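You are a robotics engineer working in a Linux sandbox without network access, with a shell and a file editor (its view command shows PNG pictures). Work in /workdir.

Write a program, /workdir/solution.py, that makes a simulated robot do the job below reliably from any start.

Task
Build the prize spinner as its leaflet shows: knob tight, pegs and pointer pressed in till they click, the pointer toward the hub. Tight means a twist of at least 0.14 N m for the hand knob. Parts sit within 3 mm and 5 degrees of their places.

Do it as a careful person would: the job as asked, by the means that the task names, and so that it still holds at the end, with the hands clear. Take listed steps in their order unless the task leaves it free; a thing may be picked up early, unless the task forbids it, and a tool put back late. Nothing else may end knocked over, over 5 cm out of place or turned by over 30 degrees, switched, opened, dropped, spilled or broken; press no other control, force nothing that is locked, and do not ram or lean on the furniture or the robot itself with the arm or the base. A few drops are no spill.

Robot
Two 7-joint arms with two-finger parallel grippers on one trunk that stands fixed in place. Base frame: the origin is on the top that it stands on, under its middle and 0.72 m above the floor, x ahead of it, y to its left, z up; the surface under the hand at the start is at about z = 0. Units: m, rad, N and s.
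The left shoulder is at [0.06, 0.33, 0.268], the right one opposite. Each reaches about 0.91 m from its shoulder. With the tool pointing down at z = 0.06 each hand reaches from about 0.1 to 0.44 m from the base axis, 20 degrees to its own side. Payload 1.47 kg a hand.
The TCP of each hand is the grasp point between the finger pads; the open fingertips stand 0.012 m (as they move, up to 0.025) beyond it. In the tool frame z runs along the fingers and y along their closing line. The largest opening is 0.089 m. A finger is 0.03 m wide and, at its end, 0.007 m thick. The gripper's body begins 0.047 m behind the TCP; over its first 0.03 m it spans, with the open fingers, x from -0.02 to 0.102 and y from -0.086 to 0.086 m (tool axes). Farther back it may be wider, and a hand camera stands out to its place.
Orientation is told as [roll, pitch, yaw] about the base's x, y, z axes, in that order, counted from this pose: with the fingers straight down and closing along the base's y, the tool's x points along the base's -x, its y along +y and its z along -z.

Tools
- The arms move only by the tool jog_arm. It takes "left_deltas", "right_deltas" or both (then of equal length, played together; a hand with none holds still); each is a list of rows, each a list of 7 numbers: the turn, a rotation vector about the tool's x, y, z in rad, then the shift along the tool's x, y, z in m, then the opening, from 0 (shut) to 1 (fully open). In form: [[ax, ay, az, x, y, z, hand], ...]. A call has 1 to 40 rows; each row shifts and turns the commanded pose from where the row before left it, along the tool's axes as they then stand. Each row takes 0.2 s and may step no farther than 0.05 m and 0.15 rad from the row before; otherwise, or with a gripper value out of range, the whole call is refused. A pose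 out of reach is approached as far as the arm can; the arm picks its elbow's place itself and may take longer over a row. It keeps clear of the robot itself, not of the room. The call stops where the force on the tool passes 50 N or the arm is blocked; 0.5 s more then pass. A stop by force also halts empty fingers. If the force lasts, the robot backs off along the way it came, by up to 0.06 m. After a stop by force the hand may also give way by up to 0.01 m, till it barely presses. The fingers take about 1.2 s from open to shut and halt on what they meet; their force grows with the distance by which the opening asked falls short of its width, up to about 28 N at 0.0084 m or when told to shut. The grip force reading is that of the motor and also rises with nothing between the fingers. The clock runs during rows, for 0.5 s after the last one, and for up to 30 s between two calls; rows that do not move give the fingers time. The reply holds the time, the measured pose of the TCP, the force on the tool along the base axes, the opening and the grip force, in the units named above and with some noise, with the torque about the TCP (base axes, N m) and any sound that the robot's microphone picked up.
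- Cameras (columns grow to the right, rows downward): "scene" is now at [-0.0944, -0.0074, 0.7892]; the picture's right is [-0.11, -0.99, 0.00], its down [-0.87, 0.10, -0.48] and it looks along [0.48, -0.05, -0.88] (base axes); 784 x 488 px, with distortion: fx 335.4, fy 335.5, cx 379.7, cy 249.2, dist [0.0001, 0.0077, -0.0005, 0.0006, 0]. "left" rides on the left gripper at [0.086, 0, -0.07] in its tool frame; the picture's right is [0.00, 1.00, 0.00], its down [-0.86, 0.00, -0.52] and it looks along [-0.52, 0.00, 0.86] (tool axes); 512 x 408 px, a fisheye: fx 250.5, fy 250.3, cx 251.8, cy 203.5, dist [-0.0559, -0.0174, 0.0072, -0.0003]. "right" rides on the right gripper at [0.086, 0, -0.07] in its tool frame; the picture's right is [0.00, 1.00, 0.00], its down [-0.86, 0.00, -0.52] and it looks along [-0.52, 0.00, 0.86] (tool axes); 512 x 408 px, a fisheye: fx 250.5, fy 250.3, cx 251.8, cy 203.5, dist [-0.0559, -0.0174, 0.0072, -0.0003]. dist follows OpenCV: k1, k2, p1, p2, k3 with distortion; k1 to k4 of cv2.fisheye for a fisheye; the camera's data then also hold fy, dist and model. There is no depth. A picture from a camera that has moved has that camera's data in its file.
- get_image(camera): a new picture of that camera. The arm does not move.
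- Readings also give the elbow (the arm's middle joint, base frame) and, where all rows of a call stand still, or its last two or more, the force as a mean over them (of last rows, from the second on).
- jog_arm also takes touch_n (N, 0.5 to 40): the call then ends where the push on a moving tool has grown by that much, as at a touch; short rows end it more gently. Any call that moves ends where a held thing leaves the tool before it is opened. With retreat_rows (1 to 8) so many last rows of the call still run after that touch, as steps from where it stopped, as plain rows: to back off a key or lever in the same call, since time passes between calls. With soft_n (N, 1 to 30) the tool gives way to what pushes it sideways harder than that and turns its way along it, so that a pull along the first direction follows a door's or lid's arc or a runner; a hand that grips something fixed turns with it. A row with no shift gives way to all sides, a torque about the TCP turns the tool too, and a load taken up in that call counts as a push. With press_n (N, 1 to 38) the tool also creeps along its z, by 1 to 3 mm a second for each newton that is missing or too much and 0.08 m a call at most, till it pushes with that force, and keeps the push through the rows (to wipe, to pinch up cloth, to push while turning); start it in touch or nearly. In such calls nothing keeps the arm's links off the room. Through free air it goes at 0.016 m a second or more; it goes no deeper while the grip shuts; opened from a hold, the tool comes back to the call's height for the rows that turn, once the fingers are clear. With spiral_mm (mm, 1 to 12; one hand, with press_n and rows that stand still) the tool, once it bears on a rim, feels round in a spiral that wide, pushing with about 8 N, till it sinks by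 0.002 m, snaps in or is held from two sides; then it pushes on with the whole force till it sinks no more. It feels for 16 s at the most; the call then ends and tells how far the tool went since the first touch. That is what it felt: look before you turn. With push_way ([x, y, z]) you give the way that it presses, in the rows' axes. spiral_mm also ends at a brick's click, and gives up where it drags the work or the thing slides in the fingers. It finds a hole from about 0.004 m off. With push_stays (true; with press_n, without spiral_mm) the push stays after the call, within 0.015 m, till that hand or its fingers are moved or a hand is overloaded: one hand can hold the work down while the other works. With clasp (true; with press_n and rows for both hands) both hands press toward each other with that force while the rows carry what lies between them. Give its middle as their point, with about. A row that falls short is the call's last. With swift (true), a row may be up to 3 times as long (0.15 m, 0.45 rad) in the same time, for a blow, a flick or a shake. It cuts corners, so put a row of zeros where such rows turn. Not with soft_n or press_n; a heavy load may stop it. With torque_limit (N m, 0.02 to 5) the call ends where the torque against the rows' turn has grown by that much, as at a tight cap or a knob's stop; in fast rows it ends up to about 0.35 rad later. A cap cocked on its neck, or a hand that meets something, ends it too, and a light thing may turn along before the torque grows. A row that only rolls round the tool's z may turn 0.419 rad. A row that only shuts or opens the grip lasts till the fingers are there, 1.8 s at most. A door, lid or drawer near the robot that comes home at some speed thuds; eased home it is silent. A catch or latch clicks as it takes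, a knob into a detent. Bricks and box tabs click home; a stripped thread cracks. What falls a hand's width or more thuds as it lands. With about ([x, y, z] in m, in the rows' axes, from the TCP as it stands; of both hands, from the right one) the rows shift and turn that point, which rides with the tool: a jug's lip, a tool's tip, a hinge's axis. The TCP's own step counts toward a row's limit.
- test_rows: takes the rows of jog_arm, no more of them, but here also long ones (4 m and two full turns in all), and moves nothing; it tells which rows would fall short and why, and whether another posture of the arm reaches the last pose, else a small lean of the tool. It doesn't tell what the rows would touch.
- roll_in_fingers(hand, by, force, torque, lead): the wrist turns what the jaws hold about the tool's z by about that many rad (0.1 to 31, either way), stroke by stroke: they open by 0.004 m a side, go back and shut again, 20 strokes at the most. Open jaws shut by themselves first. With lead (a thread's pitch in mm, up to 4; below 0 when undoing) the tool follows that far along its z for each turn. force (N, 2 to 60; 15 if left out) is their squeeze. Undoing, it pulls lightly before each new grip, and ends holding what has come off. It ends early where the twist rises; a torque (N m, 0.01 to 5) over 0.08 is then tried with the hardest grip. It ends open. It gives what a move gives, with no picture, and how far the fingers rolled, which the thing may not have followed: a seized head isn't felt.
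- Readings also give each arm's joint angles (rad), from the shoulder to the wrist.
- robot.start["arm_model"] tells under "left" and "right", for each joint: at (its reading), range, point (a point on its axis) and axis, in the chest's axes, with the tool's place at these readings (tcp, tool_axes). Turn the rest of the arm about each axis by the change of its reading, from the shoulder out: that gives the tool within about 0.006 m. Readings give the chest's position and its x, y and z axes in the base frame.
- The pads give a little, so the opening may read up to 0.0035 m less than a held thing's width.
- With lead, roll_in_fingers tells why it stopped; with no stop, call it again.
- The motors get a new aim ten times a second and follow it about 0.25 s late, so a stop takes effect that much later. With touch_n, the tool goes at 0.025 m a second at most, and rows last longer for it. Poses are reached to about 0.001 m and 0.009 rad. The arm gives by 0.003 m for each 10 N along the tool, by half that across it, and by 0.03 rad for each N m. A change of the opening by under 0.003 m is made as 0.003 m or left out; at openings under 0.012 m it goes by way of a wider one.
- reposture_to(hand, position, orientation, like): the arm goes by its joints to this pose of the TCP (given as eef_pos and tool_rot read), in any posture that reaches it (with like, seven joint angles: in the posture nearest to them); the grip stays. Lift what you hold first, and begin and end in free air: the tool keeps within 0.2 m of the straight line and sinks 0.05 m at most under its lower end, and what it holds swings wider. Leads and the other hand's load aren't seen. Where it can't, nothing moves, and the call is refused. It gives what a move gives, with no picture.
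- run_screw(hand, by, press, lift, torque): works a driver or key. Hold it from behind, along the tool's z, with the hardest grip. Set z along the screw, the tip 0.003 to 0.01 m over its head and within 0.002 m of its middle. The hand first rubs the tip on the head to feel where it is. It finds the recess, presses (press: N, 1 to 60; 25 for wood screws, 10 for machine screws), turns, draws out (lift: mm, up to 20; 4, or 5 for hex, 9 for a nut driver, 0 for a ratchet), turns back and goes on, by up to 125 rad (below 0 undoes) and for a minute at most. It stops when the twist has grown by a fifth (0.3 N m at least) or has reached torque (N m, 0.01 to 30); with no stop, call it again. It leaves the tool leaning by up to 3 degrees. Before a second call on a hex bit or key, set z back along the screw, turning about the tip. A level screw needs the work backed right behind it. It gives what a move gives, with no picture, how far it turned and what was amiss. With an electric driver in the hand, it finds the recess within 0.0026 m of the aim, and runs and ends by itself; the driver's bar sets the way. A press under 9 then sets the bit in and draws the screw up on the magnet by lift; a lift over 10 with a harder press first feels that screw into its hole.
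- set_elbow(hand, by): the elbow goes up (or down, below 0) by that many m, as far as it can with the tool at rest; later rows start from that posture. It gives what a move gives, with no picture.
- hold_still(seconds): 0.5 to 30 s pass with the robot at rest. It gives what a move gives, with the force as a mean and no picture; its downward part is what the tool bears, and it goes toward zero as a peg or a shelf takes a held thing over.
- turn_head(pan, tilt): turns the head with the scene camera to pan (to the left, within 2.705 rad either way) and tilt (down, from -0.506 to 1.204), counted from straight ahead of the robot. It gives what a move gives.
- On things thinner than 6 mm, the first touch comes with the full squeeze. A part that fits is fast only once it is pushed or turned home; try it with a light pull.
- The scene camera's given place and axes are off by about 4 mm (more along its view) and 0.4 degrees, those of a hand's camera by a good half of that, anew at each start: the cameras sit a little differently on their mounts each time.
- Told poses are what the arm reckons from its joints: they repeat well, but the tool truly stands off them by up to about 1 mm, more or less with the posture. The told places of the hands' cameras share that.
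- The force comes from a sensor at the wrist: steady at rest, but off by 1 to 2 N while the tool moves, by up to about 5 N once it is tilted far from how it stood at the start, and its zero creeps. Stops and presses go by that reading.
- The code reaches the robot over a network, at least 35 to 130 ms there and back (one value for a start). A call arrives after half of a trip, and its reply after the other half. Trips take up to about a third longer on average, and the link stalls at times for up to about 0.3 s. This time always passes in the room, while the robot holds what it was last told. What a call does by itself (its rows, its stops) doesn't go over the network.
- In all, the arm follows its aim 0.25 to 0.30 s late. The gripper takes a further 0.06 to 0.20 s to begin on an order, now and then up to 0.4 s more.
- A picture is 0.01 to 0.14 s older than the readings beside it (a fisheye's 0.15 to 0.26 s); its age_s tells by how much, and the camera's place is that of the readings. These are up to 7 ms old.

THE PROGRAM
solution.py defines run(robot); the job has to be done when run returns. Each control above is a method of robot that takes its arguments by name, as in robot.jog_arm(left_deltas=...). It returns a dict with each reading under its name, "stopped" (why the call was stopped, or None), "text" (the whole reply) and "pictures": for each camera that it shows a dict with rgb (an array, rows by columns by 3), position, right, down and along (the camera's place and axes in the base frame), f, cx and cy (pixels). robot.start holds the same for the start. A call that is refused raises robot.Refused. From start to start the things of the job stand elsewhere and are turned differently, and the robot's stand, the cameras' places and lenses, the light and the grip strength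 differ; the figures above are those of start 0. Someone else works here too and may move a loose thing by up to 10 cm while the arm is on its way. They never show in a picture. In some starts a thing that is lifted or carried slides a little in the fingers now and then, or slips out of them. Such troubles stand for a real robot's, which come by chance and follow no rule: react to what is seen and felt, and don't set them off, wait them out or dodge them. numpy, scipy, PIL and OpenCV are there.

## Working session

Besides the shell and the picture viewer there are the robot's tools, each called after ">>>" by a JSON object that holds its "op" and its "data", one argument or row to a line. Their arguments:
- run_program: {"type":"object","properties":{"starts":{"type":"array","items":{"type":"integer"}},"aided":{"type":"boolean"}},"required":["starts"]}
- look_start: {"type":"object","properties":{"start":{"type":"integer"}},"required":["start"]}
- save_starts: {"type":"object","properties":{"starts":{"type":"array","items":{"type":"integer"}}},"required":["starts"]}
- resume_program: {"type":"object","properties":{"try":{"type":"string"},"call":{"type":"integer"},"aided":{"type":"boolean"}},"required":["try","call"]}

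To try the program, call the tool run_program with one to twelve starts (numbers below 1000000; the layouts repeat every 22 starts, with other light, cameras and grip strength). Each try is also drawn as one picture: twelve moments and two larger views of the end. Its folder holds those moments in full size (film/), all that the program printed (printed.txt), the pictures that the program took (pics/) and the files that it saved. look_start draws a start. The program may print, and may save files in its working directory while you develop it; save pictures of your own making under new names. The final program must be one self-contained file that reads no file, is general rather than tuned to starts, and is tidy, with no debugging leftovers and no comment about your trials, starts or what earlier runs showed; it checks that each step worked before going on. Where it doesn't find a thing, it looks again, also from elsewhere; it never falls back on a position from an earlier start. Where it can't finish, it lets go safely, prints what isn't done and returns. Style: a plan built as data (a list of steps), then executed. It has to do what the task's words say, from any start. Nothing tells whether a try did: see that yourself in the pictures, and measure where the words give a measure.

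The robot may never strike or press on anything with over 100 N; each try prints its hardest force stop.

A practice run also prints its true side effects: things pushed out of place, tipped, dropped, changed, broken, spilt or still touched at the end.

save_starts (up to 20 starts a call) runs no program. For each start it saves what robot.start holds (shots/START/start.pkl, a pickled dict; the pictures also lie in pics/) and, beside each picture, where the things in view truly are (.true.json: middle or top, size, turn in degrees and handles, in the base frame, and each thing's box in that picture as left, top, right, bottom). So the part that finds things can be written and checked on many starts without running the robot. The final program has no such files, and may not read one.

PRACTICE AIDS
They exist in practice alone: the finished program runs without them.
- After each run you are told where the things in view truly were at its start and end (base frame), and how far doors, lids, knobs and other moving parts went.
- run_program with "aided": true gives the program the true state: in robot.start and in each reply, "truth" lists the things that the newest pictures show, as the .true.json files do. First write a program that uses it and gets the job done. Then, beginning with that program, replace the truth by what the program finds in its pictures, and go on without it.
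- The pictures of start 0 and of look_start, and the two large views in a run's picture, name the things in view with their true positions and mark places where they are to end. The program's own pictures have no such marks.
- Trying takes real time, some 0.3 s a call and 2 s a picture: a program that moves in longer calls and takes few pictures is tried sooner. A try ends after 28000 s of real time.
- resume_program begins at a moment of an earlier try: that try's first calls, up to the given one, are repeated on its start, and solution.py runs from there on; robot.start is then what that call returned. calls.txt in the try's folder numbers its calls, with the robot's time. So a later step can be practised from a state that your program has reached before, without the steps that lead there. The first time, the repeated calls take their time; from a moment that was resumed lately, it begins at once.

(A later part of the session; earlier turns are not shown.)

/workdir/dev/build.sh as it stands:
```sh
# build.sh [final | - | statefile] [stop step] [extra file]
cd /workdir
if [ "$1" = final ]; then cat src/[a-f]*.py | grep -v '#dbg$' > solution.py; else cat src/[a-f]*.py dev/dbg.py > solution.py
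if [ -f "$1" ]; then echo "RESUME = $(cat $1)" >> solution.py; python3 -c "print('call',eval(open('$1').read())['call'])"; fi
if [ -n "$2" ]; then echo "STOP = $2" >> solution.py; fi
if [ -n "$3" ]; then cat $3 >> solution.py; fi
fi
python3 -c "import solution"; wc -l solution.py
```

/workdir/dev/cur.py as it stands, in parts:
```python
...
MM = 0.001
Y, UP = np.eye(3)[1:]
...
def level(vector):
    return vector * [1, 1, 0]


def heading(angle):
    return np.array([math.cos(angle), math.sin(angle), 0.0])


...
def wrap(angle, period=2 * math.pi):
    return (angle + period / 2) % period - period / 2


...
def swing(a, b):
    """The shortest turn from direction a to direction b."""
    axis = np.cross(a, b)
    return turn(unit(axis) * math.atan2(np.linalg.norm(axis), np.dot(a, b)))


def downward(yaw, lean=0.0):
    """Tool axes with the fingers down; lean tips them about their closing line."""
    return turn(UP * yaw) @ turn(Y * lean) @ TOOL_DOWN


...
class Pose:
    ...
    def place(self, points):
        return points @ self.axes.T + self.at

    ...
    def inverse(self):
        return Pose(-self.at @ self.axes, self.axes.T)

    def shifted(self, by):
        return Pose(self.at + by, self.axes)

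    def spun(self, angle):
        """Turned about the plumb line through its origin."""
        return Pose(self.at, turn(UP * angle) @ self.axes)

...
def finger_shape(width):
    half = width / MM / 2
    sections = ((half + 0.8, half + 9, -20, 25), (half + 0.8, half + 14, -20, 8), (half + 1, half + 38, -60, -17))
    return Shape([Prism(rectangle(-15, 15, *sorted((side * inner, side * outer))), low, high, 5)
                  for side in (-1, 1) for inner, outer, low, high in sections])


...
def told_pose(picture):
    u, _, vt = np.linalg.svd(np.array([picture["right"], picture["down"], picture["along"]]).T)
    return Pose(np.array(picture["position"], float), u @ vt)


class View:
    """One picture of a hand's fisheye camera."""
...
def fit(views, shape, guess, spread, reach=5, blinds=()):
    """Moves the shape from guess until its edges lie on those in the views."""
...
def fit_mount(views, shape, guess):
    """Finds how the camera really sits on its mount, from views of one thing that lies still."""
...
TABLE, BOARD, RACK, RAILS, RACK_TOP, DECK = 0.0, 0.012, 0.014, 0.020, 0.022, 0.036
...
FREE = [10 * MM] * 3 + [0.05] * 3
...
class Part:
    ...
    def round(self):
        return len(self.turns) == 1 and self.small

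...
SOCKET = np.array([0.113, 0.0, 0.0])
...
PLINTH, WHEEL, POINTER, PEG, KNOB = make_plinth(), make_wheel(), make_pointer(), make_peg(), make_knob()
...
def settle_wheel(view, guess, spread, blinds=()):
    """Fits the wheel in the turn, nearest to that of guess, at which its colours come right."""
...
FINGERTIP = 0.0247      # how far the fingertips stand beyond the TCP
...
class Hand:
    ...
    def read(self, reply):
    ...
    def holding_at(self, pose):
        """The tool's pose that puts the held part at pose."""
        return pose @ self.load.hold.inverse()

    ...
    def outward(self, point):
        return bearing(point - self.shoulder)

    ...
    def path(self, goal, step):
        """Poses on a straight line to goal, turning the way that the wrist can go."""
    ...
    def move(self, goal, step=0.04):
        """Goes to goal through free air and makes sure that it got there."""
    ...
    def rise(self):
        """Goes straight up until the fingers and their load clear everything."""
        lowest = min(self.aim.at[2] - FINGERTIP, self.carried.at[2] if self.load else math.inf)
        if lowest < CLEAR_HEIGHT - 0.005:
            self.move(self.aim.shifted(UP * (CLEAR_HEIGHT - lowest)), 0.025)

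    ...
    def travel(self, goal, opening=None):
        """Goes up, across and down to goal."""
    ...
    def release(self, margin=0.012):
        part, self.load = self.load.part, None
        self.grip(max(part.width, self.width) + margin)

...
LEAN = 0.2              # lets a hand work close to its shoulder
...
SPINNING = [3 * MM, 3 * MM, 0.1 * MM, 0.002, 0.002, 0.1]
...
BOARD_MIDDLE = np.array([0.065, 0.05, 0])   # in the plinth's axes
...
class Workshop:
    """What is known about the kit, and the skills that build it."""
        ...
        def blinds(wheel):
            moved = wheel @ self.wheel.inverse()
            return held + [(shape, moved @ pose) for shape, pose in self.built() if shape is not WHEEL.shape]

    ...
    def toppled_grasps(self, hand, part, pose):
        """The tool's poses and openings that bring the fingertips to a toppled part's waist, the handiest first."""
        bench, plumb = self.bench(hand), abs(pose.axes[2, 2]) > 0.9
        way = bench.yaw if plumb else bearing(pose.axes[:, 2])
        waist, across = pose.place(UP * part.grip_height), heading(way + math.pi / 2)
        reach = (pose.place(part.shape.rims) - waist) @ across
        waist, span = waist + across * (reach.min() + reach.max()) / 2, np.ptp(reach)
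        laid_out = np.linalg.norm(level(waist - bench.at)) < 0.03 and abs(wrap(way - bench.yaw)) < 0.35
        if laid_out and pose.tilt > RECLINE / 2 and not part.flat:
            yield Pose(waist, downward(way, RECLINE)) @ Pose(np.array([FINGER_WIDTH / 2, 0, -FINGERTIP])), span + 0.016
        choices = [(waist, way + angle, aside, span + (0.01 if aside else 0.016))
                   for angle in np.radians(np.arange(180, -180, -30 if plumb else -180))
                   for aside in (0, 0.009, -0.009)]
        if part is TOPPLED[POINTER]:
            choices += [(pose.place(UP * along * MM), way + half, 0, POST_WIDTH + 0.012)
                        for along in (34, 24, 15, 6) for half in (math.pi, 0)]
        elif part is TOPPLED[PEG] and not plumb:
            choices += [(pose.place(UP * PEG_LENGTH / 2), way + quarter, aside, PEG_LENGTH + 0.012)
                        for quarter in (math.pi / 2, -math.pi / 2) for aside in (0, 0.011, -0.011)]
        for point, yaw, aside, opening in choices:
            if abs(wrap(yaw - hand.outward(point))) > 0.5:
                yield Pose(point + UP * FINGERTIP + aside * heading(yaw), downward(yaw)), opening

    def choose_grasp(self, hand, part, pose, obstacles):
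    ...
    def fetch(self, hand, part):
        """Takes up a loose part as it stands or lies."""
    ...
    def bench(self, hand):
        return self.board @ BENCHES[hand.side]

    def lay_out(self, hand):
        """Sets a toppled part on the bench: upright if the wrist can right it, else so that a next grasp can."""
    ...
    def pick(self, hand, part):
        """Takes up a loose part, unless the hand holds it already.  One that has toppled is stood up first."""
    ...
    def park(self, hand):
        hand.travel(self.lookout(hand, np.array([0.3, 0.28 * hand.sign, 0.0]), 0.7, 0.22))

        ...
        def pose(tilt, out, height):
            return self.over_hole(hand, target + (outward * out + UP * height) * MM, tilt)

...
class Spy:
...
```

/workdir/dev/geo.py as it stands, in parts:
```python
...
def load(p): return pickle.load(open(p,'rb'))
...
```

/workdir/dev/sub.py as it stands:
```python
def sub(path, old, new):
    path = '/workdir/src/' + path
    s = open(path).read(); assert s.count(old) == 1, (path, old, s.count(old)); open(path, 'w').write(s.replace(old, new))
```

View /workdir/dev/v1097.png

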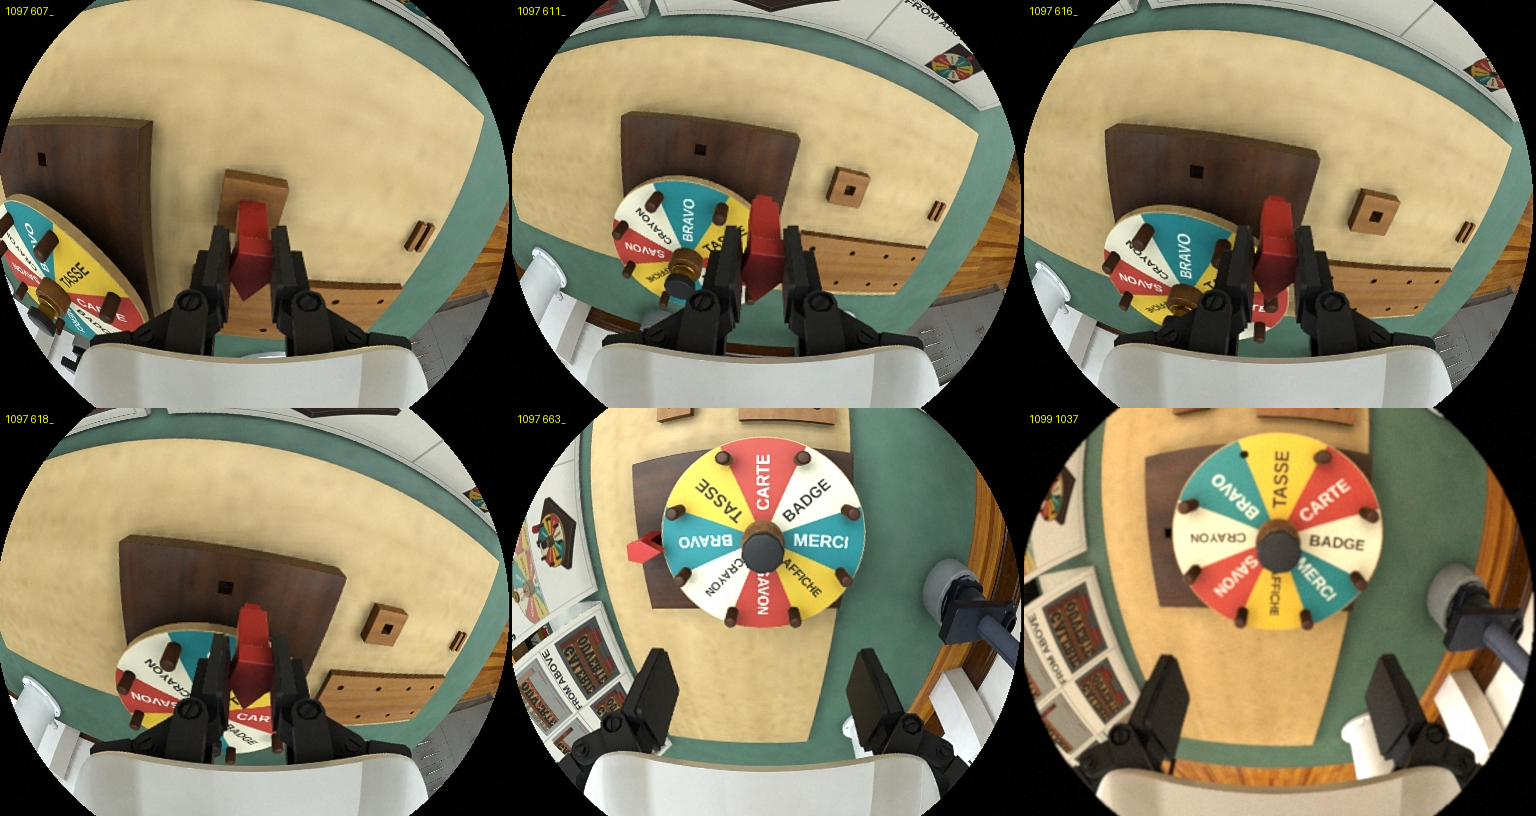

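```bash
cd /workdir && cp -r src src_v16 && python3 - <<'E'
exec(open('/workdir/dev/sub.py').read())
sub('e_work.py','''        for point, yaw, aside, opening in choices:
            if abs(wrap(yaw - hand.outward(point))) > 0.5:
                yield Pose(point + UP * FINGERTIP + aside * heading(yaw), downward(yaw)), opening
''','''        outward, cramped = hand.outward(waist), np.linalg.norm(level(waist - hand.shoulder)) < 0.18
        lean = swing(-UP, downward(outward, LEAN * cramped)[:, 2])
        for point, yaw, aside, opening in choices:
            if abs(wrap(yaw - outward)) > 0.5:
                axes = lean @ downward(yaw)
                yield Pose(point - axes[:, 2] * FINGERTIP + aside * heading(yaw), axes), opening
''')
E
sh dev/build.sh; cp solution.py dev/cur.py
cat > dev/t_1097.py <<'E'
import sys, json, glob, os; sys.path.insert(0,'/workdir/dev')
from cur import *
from PIL import Image
CAM=Pose(np.array([0.086,0,-0.07]), np.array([[0,1,0],[-0.856,0,-0.517],[-0.517,0,0.856]]).T)
def view(f,mount=np.zeros(6),width=0.088):
    p=json.load(open(f[:-3]+'json')); p['rgb']=np.array(Image.open(f).convert('RGB'))
    tool=told_pose(p)@CAM.inverse(); v=View(p,tool,mount); v.blinds.append((finger_shape(width),tool)); return v
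W={1097:(.284,-.078,-91,-96),1098:(.287,-.089,-90,-88),1100:(.28,-.084,-90,-93),1104:(.297,-.086,-90,-87),1105:(.277,-.075,-88,-86),1106:(.293,-.095,-90,-87),1099:(.269,-.077,-91,0)}
for s,(x,y,py,qy) in W.items():
    fs=sorted(glob.glob(f'/workdir/runs/095_start{s}/pics/*_right.png'),key=lambda f:int(os.path.basename(f).split('_')[0]))
    vs=[view(f) for f in fs[1:5]]
    w0=settle_wheel(vs[0],Pose(np.array([x,y,.059])),FREE).pose
    mount,wheel,miss=fit_mount(vs,WHEEL.shape,w0)
    if s==1099: open('/workdir/dev/m1099.txt','w').write(repr(mount.tolist())); print(mount,miss); continue
    v=view(fs[-1],mount); w=settle_wheel(v,Pose(wheel.at),SPINNING).pose
    pl=Pose(w.at-UP*.023).spun(math.radians(py+90)); bl=[(WHEEL.shape,w)]
    pl=fit([v],PLINTH.shape,pl,[MM,MM,0,0,0,.05],5,bl).pose
    r=[fit([v],POINTER.shape,(pl@Pose(SOCKET-UP*.012)).spun(a),[MM,MM,0,.01,.01,.1],3,bl+[(PLINTH.shape,pl)]) for a in (-.08,0,.08)]
    print(s,'told',qy-py,'plinth %.1f'%np.degrees(pl.yaw),'pointer-plinth',[(round(math.degrees(q.pose.yaw-pl.yaw),1),round(q.support,2)) for q in r])
E
timeout 60 python3 dev/t_1097.py
cat > dev/e_cramp.py <<'E'
def _run(robot):
    robot = Spy(robot); shop = Workshop(robot); hand = shop.hands['right']
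    hand.mount = np.array(MOUNT); shop.plinth = Pose(np.array([.269, -.077, .0365])).spun(math.radians(-1.2))
    shop.board = Pose(level(shop.plinth.place(BOARD_MIDDLE)) + UP * BOARD).spun(shop.plinth.yaw)
    shop.loose_wheel = Pose(np.array([.399, .274, .012]))
    L = shop.hands['left']; shop.park(L)
    shop.sighted[PEG] = [np.array([.209, -.336, .014])]
    shop.pick(hand, PEG)
    at = np.array([.197, -.362, .0235]); yaw = hand.outward(at) + 0.6
    goal = Pose(at, downward(yaw, 0.65) @ hand.load.hold.axes)
    hand.travel(hand.holding_at(goal.shifted(UP * .03))); hand.move(hand.holding_at(goal), .01)
    hand.release(0.006); hand.rise(); hand.lost_at = at; shop.sighted[PEG] = [at + [.012, .005, 0]]
    print('TOPPLED')
    shop.fetch(hand, PEG); print('FETCHED', hand.load.part.name, hand.load.home.at)
    shop.lay_out(hand); print('LAID', hand.tool.at)
    hand.lost_at = shop.bench(hand).at; shop.sighted[PEG] = [hand.lost_at]
    shop.pick(hand, PEG); print('PICKED', hand.load.part.name, hand.load.home.at)
E
echo "MOUNT = $(cat dev/m1099.txt)" >> dev/e_cramp.py; sh dev/build.sh - 99 dev/e_cramp.py
```

```text
2102 solution.py
1097 told -5 plinth -1.2 pointer-plinth [(-4.5, 0.92), (-4.5, 0.92), (-4.5, 0.92)]
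1098 told 2 plinth 0.1 pointer-plinth [(2.2, 1.0), (2.2, 1.0), (2.2, 1.0)]
1100 told -3 plinth -0.3 pointer-plinth [(-3.2, 0.9), (-3.2, 0.9), (-3.2, 0.9)]
1104 told 3 plinth 0.2 pointer-plinth [(2.2, 0.98), (2.2, 0.98), (2.2, 0.98)]
1105 told 2 plinth 2.5 pointer-plinth [(0.9, 0.95), (0.9, 0.95), (0.9, 0.95)]
1106 told 3 plinth 0.5 pointer-plinth [(1.9, 0.96), (2.0, 0.96), (2.0, 0.96)]
[-0.0005 -0.0001  0.0054 -0.0017  0.0032 -0.0007] 0.32596055907770244
2121 solution.py
```

>>> {"op": "resume_program", "data": {
  "try": "095_start1099",
  "call": 1
}}

```text
start 1099: the program ran to its end; ended at 147 s after 86 calls; force stops 0; side effects: spinner peg2 is still touched; picture: runs/096_start1099/film.png
truly, at the start (base frame, m): spinner plinth middle [0.294, -0.077, 0.055], turned -91.0 degrees; axle collar middle [0.227, 0.33, 0.019], turned -91.0 degrees; thrust bearing middle [0.226, 0.255, 0.017], turned -91.0 degrees; thick washer middle [0.353, -0.396, 0.022], turned -91.0 degrees; painted wheel middle [0.399, 0.274, 0.026], turned -91.0 degrees; wheel peg middle [0.212, -0.22, 0.029], turned -1.0 degrees; wheel peg middle [0.21, -0.278, 0.029], turned -1.0 degrees; wheel peg middle [0.209, -0.336, 0.029], turned -1.0 degrees; wheel peg middle [0.208, -0.394, 0.029], turned -1.0 degrees; wheel peg middle [0.272, -0.221, 0.029], turned -1.0 degrees; wheel peg middle [0.27, -0.279, 0.029], turned -1.0 degrees; wheel peg middle [0.269, -0.337, 0.029], turned -1.0 degrees; wheel peg middle [0.268, -0.395, 0.029], turned -1.0 degrees; hand knob middle [0.355, -0.318, 0.023], turned -1.0 degrees; wheel pointer middle [0.355, -0.238, 0.046], turned -91.0 degrees; spinner board middle [0.335, -0.027, 0.013], turned -91.0 degrees
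truly, at the end (base frame, m): spinner plinth middle [0.294, -0.077, 0.055], turned -91.0 degrees; axle collar middle [0.227, 0.33, 0.019], turned -91.0 degrees; thrust bearing middle [0.226, 0.255, 0.017], turned -91.0 degrees; thick washer middle [0.353, -0.396, 0.022], turned -91.0 degrees; painted wheel middle [0.399, 0.274, 0.026], turned -91.0 degrees; wheel peg middle [0.212, -0.22, 0.029], turned -1.0 degrees; wheel peg middle [0.21, -0.278, 0.029], turned -1.0 degrees; wheel peg middle [0.387, -0.366, 0.149], turned 44.0 degrees; wheel peg middle [0.208, -0.394, 0.029], turned -1.0 degrees; wheel peg middle [0.272, -0.221, 0.029], turned -1.0 degrees; wheel peg middle [0.27, -0.279, 0.029], turned -1.0 degrees; wheel peg middle [0.269, -0.337, 0.029], turned -1.0 degrees; wheel peg middle [0.268, -0.395, 0.029], turned -1.0 degrees; hand knob middle [0.355, -0.318, 0.023], turned -1.0 degrees; wheel pointer middle [0.355, -0.238, 0.046], turned -91.0 degrees; leaflet middle [0.631, -0.281, 0.133], turned -92.0 degrees
```

```bash
cd /workdir && cp final_v16.py solution.py; grep -v "^ *push\|^ *tap\|^ *tug\|survey\|^$" runs/096_start1099/printed.txt | cut -c1-170 | head -70
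```

```text
    found peg [(209.7, -335.6, 14.0, 1.0)]
    found peg [(268.6, -395.0, 14.0, 1.0), (208.4, -393.8, 14.0, 1.0), (209.7, -335.6, 14.0, 1.0), (269.9, -337.0, 14.0, 1.0), (211.0, -277.5, 14.0, 1.0), (271.1, -278.7,
   grasp: 24 free 0
    found peg [(209.8, -335.8, 14.0, 0.96)]
   foot [ 209.7774 -335.705    14.0901]
    found peg [(209.8, -335.8, 14.0, 0.96)]
   grasp: 24 free 0
  gripped 0.0121 [-0.3204  0.6022 -0.3073]
   centred by -0.7356524491736738
TOPPLED
    found toppled peg [(203.4, -360.2, 29.0, 0.74, 96), (210.7, -393.7, 52.9, 0.72, 174)]
    found peg [(268.3, -393.9, 14.0, 1.0), (208.1, -392.6, 14.0, 1.0), (269.6, -335.6, 14.0, 0.98)]
   grasp: 6 free 0
    found toppled peg [(201.6, -360.9, 25.4, 0.78, 84)]
   measured [ 216.2003 -354.7067   28.8435] tilt 83 way 23 sup 0.75
   grasp: 10 free 0
  gripped 0.0121 [-0.4432 -0.0693 -1.0511]
   centred by 0.1138939060746913
FETCHED toppled peg [ 0.2036 -0.36    0.0288]
   lay out: lean 1.05 tilt 1.57 False
   put back [ 0.5436 -1.1008  0.7759] stopped in row 8 (right hand): the force on the tool changed by as much as was asked; the commanded pose now lies on the row's line,
LAID [ 0.3861 -0.3685  0.1595]
    found peg [(388.1, -370.3, 14.0, 0.76)]
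    found knob [(354.5, -315.9, 12.0, 0.93)]
   grasp: 36 free 0
    found toppled peg [(388.8, -345.3, 18.7, 0.8, 93)]
    found knob [(354.5, -315.9, 12.0, 0.93)]
   grasp: 7 free 0
    found toppled peg [(390.0, -345.3, 23.5, 0.71, 106), (389.8, -372.6, 42.3, 0.61, 173)]
   measured [ 389.5606 -358.0996   18.2917] tilt 106 way -91 sup 0.61
   grasp: 7 free 0
  gripped 0.0116 [-0.4736  0.7575 -3.893 ]
   centred by 0.28119007223326165
   lay out: lean -0.52 tilt 0.00 True
   put back [-0.1728  0.8121  0.8756] stopped in row 8 (right hand): the force on the tool changed by as much as was asked; the commanded pose now lies on the row's line,
    found peg [(387.9, -364.6, 14.0, 0.98)]
    found peg [(387.9, -364.6, 14.0, 0.98)]
    found knob [(354.7, -316.2, 12.0, 0.93)]
   grasp: 36 free 0
    found peg [(387.3, -364.7, 14.0, 0.98)]
   foot [ 387.9579 -364.2865   12.5219]
    found peg [(387.3, -364.7, 14.0, 0.98)]
   grasp: 36 free 0
  gripped 0.0116 [-0.3211  0.1681 -0.2073]
   centred by -0.28532010026360854
PICKED peg [ 0.3873 -0.3647  0.014 ]
```

```bash
cd /workdir && sh dev/build.sh final && python3 dev/lint.py; grep -c dbg solution.py; awk 'length>120' solution.py | wc -l; cp solution.py final_v17.py; diff final_v16.py final_v17.py
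```

```text
1995 solution.py
once: ['run', '__matmul__']
undefined set()
outline_places {'score'}
['print(f"{name}: {trouble}")', 'print("Not done: " + "; ".join(left.name for left in PLAN[number:]))', 'print("The spinner is built.")']
0
0
1334a1335,1336
>         outward, cramped = hand.outward(waist), np.linalg.norm(level(waist - hand.shoulder)) < 0.18
>         lean = swing(-UP, downward(outward, LEAN * cramped)[:, 2])
1336,1337c1338,1340
<             if abs(wrap(yaw - hand.outward(point))) > 0.5:
<                 yield Pose(point + UP * FINGERTIP + aside * heading(yaw), downward(yaw)), opening
---
>             if abs(wrap(yaw - outward)) > 0.5:
>                 axes = lean @ downward(yaw)
>                 yield Pose(point - axes[:, 2] * FINGERTIP + aside * heading(yaw), axes), opening
```

>>> {"op": "run_program", "data": {
  "starts": [1107,1108,1109,1110]
}}

```text
start 1107: the program ran to its end; ended at 997 s after 619 calls; force stops 0; side effects: none; picture: runs/097_start1107/film.png
truly, at the start (base frame, m): spinner plinth middle [0.305, -0.073, 0.055], turned -92.0 degrees; axle collar middle [0.241, 0.334, 0.019], turned -92.0 degrees; thrust bearing middle [0.239, 0.259, 0.017], turned -92.0 degrees; thick washer middle [0.361, -0.392, 0.022], turned -92.0 degrees; painted wheel middle [0.412, 0.277, 0.026], turned -92.0 degrees; wheel peg middle [0.221, -0.216, 0.029], turned -2.0 degrees; wheel peg middle [0.22, -0.274, 0.029], turned -2.0 degrees; wheel peg middle [0.218, -0.332, 0.029], turned -2.0 degrees; wheel peg middle [0.216, -0.39, 0.029], turned -2.0 degrees; wheel peg middle [0.281, -0.217, 0.029], turned -2.0 degrees; wheel peg middle [0.28, -0.275, 0.029], turned -2.0 degrees; wheel peg middle [0.278, -0.333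, 0.029], turned -2.0 degrees; wheel peg middle [0.276, -0.391, 0.029], turned -2.0 degrees; hand knob middle [0.363, -0.314, 0.023], turned -2.0 degrees; wheel pointer middle [0.364, -0.234, 0.046], turned -92.0 degrees; spinner board middle [0.346, -0.024, 0.013], turned -92.0 degrees
truly, at the end (base frame, m): spinner plinth middle [0.305, -0.074, 0.055], turned -92.0 degrees; thick washer middle [0.28, -0.073, 0.088], turned -145.0 degrees; painted wheel middle [0.28, -0.072, 0.072], turned -92.0 degrees; wheel peg middle [0.313, 0.001, 0.075], turned 171.0 degrees; wheel peg middle [0.247, -0.146, 0.075], turned 19.0 degrees; wheel peg middle [0.205, -0.101, 0.075], turned -24.0 degrees; wheel peg middle [0.354, -0.105, 0.075], turned 140.0 degrees; wheel peg middle [0.355, -0.044, 0.075], turned 129.0 degrees; wheel peg middle [0.252, 0.003, 0.075], turned -116.0 degrees; wheel peg middle [0.309, -0.147, 0.075], turned 68.0 degrees; wheel peg middle [0.207, -0.04, 0.075], turned -43.0 degrees; hand knob middle [0.28, -0.073, 0.102], turned 87.0 degrees; wheel pointer middle [0.386, -0.076, 0.056], turned -92.0 degrees; spinner board middle [0.346, -0.024, 0.013], turned -92.0 degrees; leaflet middle [0.632, -0.22, 0.133], turned -90.0 degrees; leaflet middle [0.632, 0.22, 0.133], turned -90.0 degrees
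The spinner is built.

start 1108: the program ran to its end; ended at 1129 s after 696 calls; force stops 0; side effects: none; picture: runs/097_start1108/film.png
truly, at the start (base frame, m): spinner plinth middle [0.31, -0.084, 0.055], turned -90.0 degrees; axle collar middle [0.233, 0.32, 0.019], turned -90.0 degrees; thrust bearing middle [0.233, 0.245, 0.017], turned -90.0 degrees; thick washer middle [0.376, -0.402, 0.022], turned -90.0 degrees; painted wheel middle [0.406, 0.269, 0.026], turned -90.0 degrees; wheel peg middle [0.23, -0.23, 0.029], turned 0.0 degrees; wheel peg middle [0.231, -0.288, 0.029], turned 0.0 degrees; wheel peg middle [0.231, -0.346, 0.029], turned 0.0 degrees; wheel peg middle [0.231, -0.404, 0.029], turned 0.0 degrees; wheel peg middle [0.29, -0.23, 0.029], turned 0.0 degrees; wheel peg middle [0.291, -0.288, 0.029], turned 0.0 degrees; wheel peg middle [0.291, -0.346, 0.029], turned 0.0 degrees; wheel peg middle [0.291, -0.404, 0.029], turned 0.0 degrees; hand knob middle [0.376, -0.324, 0.023], turned 0.0 degrees; wheel pointer middle [0.374, -0.244, 0.046], turned -90.0 degrees; spinner board middle [0.35, -0.034, 0.013], turned -90.0 degrees
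truly, at the end (base frame, m): spinner plinth middle [0.309, -0.085, 0.055], turned -90.0 degrees; thick washer middle [0.285, -0.085, 0.088], turned -146.0 degrees; painted wheel middle [0.284, -0.084, 0.072], turned -91.0 degrees; wheel peg middle [0.211, -0.052, 0.075], turned -98.0 degrees; wheel peg middle [0.252, -0.158, 0.076], turned 19.0 degrees; wheel peg middle [0.256, -0.01, 0.075], turned -96.0 degrees; wheel peg middle [0.358, -0.117, 0.075], turned 143.0 degrees; wheel peg middle [0.359, -0.056, 0.075], turned 148.0 degrees; wheel peg middle [0.21, -0.113, 0.075], turned -23.0 degrees; wheel peg middle [0.313, -0.159, 0.075], turned 79.0 degrees; wheel peg middle [0.317, -0.011, 0.075], turned -130.0 degrees; hand knob middle [0.284, -0.085, 0.102], turned 98.0 degrees; wheel pointer middle [0.391, -0.085, 0.056], turned -89.0 degrees; spinner board middle [0.35, -0.035, 0.013], turned -90.0 degrees; leaflet middle [0.63, -0.285, 0.133], turned -90.0 degrees; leaflet middle [0.632, 0.17, 0.133], turned -90.0 degrees
The spinner is built.

start 1109: the program ran to its end; ended at 1059 s after 675 calls; force stops 0; side effects: none; picture: runs/097_start1109/film.png
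truly, at the start (base frame, m): spinner plinth middle [0.314, -0.082, 0.055], turned -90.0 degrees; axle collar middle [0.237, 0.323, 0.019], turned -90.0 degrees; thrust bearing middle [0.237, 0.248, 0.017], turned -90.0 degrees; thick washer middle [0.381, -0.4, 0.022], turned -90.0 degrees; painted wheel middle [0.41, 0.272, 0.026], turned -90.0 degrees; wheel peg middle [0.235, -0.227, 0.029], turned 0.0 degrees; wheel peg middle [0.236, -0.285, 0.029], turned 0.0 degrees; wheel peg middle [0.236, -0.343, 0.029], turned 0.0 degrees; wheel peg middle [0.236, -0.401, 0.029], turned 0.0 degrees; wheel peg middle [0.295, -0.227, 0.029], turned 0.0 degrees; wheel peg middle [0.296, -0.285, 0.029], turned 0.0 degrees; wheel peg middle [0.296, -0.343, 0.029], turned 0.0 degrees; wheel peg middle [0.296, -0.401, 0.029], turned 0.0 degrees; hand knob middle [0.381, -0.322, 0.023], turned 0.0 degrees; wheel pointer middle [0.379, -0.242, 0.046], turned -90.0 degrees; spinner board middle [0.354, -0.032, 0.013], turned -90.0 degrees
truly, at the end (base frame, m): spinner plinth middle [0.314, -0.082, 0.055], turned -90.0 degrees; thick washer middle [0.289, -0.082, 0.088], turned -149.0 degrees; painted wheel middle [0.289, -0.082, 0.072], turned -89.0 degrees; wheel peg middle [0.258, -0.008, 0.075], turned -137.0 degrees; wheel peg middle [0.215, -0.052, 0.075], turned -68.0 degrees; wheel peg middle [0.26, -0.156, 0.075], turned 47.0 degrees; wheel peg middle [0.364, -0.112, 0.075], turned 144.0 degrees; wheel peg middle [0.319, -0.007, 0.075], turned -162.0 degrees; wheel peg middle [0.216, -0.113, 0.075], turned -22.0 degrees; wheel peg middle [0.321, -0.156, 0.075], turned 72.0 degrees; wheel peg middle [0.363, -0.051, 0.075], turned -173.0 degrees; hand knob middle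 [0.289, -0.082, 0.102], turned 98.0 degrees; wheel pointer middle [0.396, -0.081, 0.056], turned -92.0 degrees; spinner board middle [0.354, -0.032, 0.013], turned -90.0 degrees; leaflet middle [0.632, -0.27, 0.133], turned -90.0 degrees; leaflet middle [0.632, 0.17, 0.133], turned -90.0 degrees
The spinner is built.

start 1110: the program ran to its end; ended at 996 s after 621 calls; force stops 0; side effects: none; picture: runs/097_start1110/film.png
truly, at the start (base frame, m): spinner plinth middle [0.317, -0.091, 0.055], turned -91.0 degrees; axle collar middle [0.25, 0.315, 0.019], turned -91.0 degrees; thrust bearing middle [0.248, 0.24, 0.017], turned -91.0 degrees; thick washer middle [0.375, -0.41, 0.022], turned -91.0 degrees; painted wheel middle [0.421, 0.26, 0.026], turned -91.0 degrees; wheel peg middle [0.234, -0.235, 0.029], turned -1.0 degrees; wheel peg middle [0.233, -0.293, 0.029], turned -1.0 degrees; wheel peg middle [0.231, -0.351, 0.029], turned -1.0 degrees; wheel peg middle [0.23, -0.409, 0.029], turned -1.0 degrees; wheel peg middle [0.294, -0.236, 0.029], turned -1.0 degrees; wheel peg middle [0.293, -0.294, 0.029], turned -1.0 degrees; wheel peg middle [0.291, -0.352, 0.029], turned -1.0 degrees; wheel peg middle [0.29, -0.41, 0.029], turned -1.0 degrees; hand knob middle [0.377, -0.332, 0.023], turned -1.0 degrees; wheel pointer middle [0.377, -0.252, 0.046], turned -91.0 degrees; spinner board middle [0.358, -0.042, 0.013], turned -91.0 degrees
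truly, at the end (base frame, m): spinner plinth middle [0.316, -0.092, 0.055], turned -91.0 degrees; thick washer middle [0.291, -0.091, 0.088], turned -150.0 degrees; painted wheel middle [0.291, -0.091, 0.072], turned -92.0 degrees; wheel peg middle [0.324, -0.018, 0.075], turned 176.0 degrees; wheel peg middle [0.218, -0.058, 0.075], turned -68.0 degrees; wheel peg middle [0.216, -0.12, 0.075], turned -7.0 degrees; wheel peg middle [0.364, -0.124, 0.075], turned 143.0 degrees; wheel peg middle [0.263, -0.016, 0.075], turned -119.0 degrees; wheel peg middle [0.32, -0.166, 0.075], turned 65.0 degrees; wheel peg middle [0.258, -0.164, 0.075], turned 34.0 degrees; wheel peg middle [0.366, -0.063, 0.075], turned -174.0 degrees; hand knob middle [0.291, -0.092, 0.102], turned 95.0 degrees; wheel pointer middle [0.397, -0.095, 0.056], turned -89.0 degrees; spinner board middle [0.358, -0.042, 0.013], turned -91.0 degrees; leaflet middle [0.632, -0.27, 0.133], turned -90.0 degrees; leaflet middle [0.632, 0.17, 0.133], turned -90.0 degrees
The spinner is built.
```

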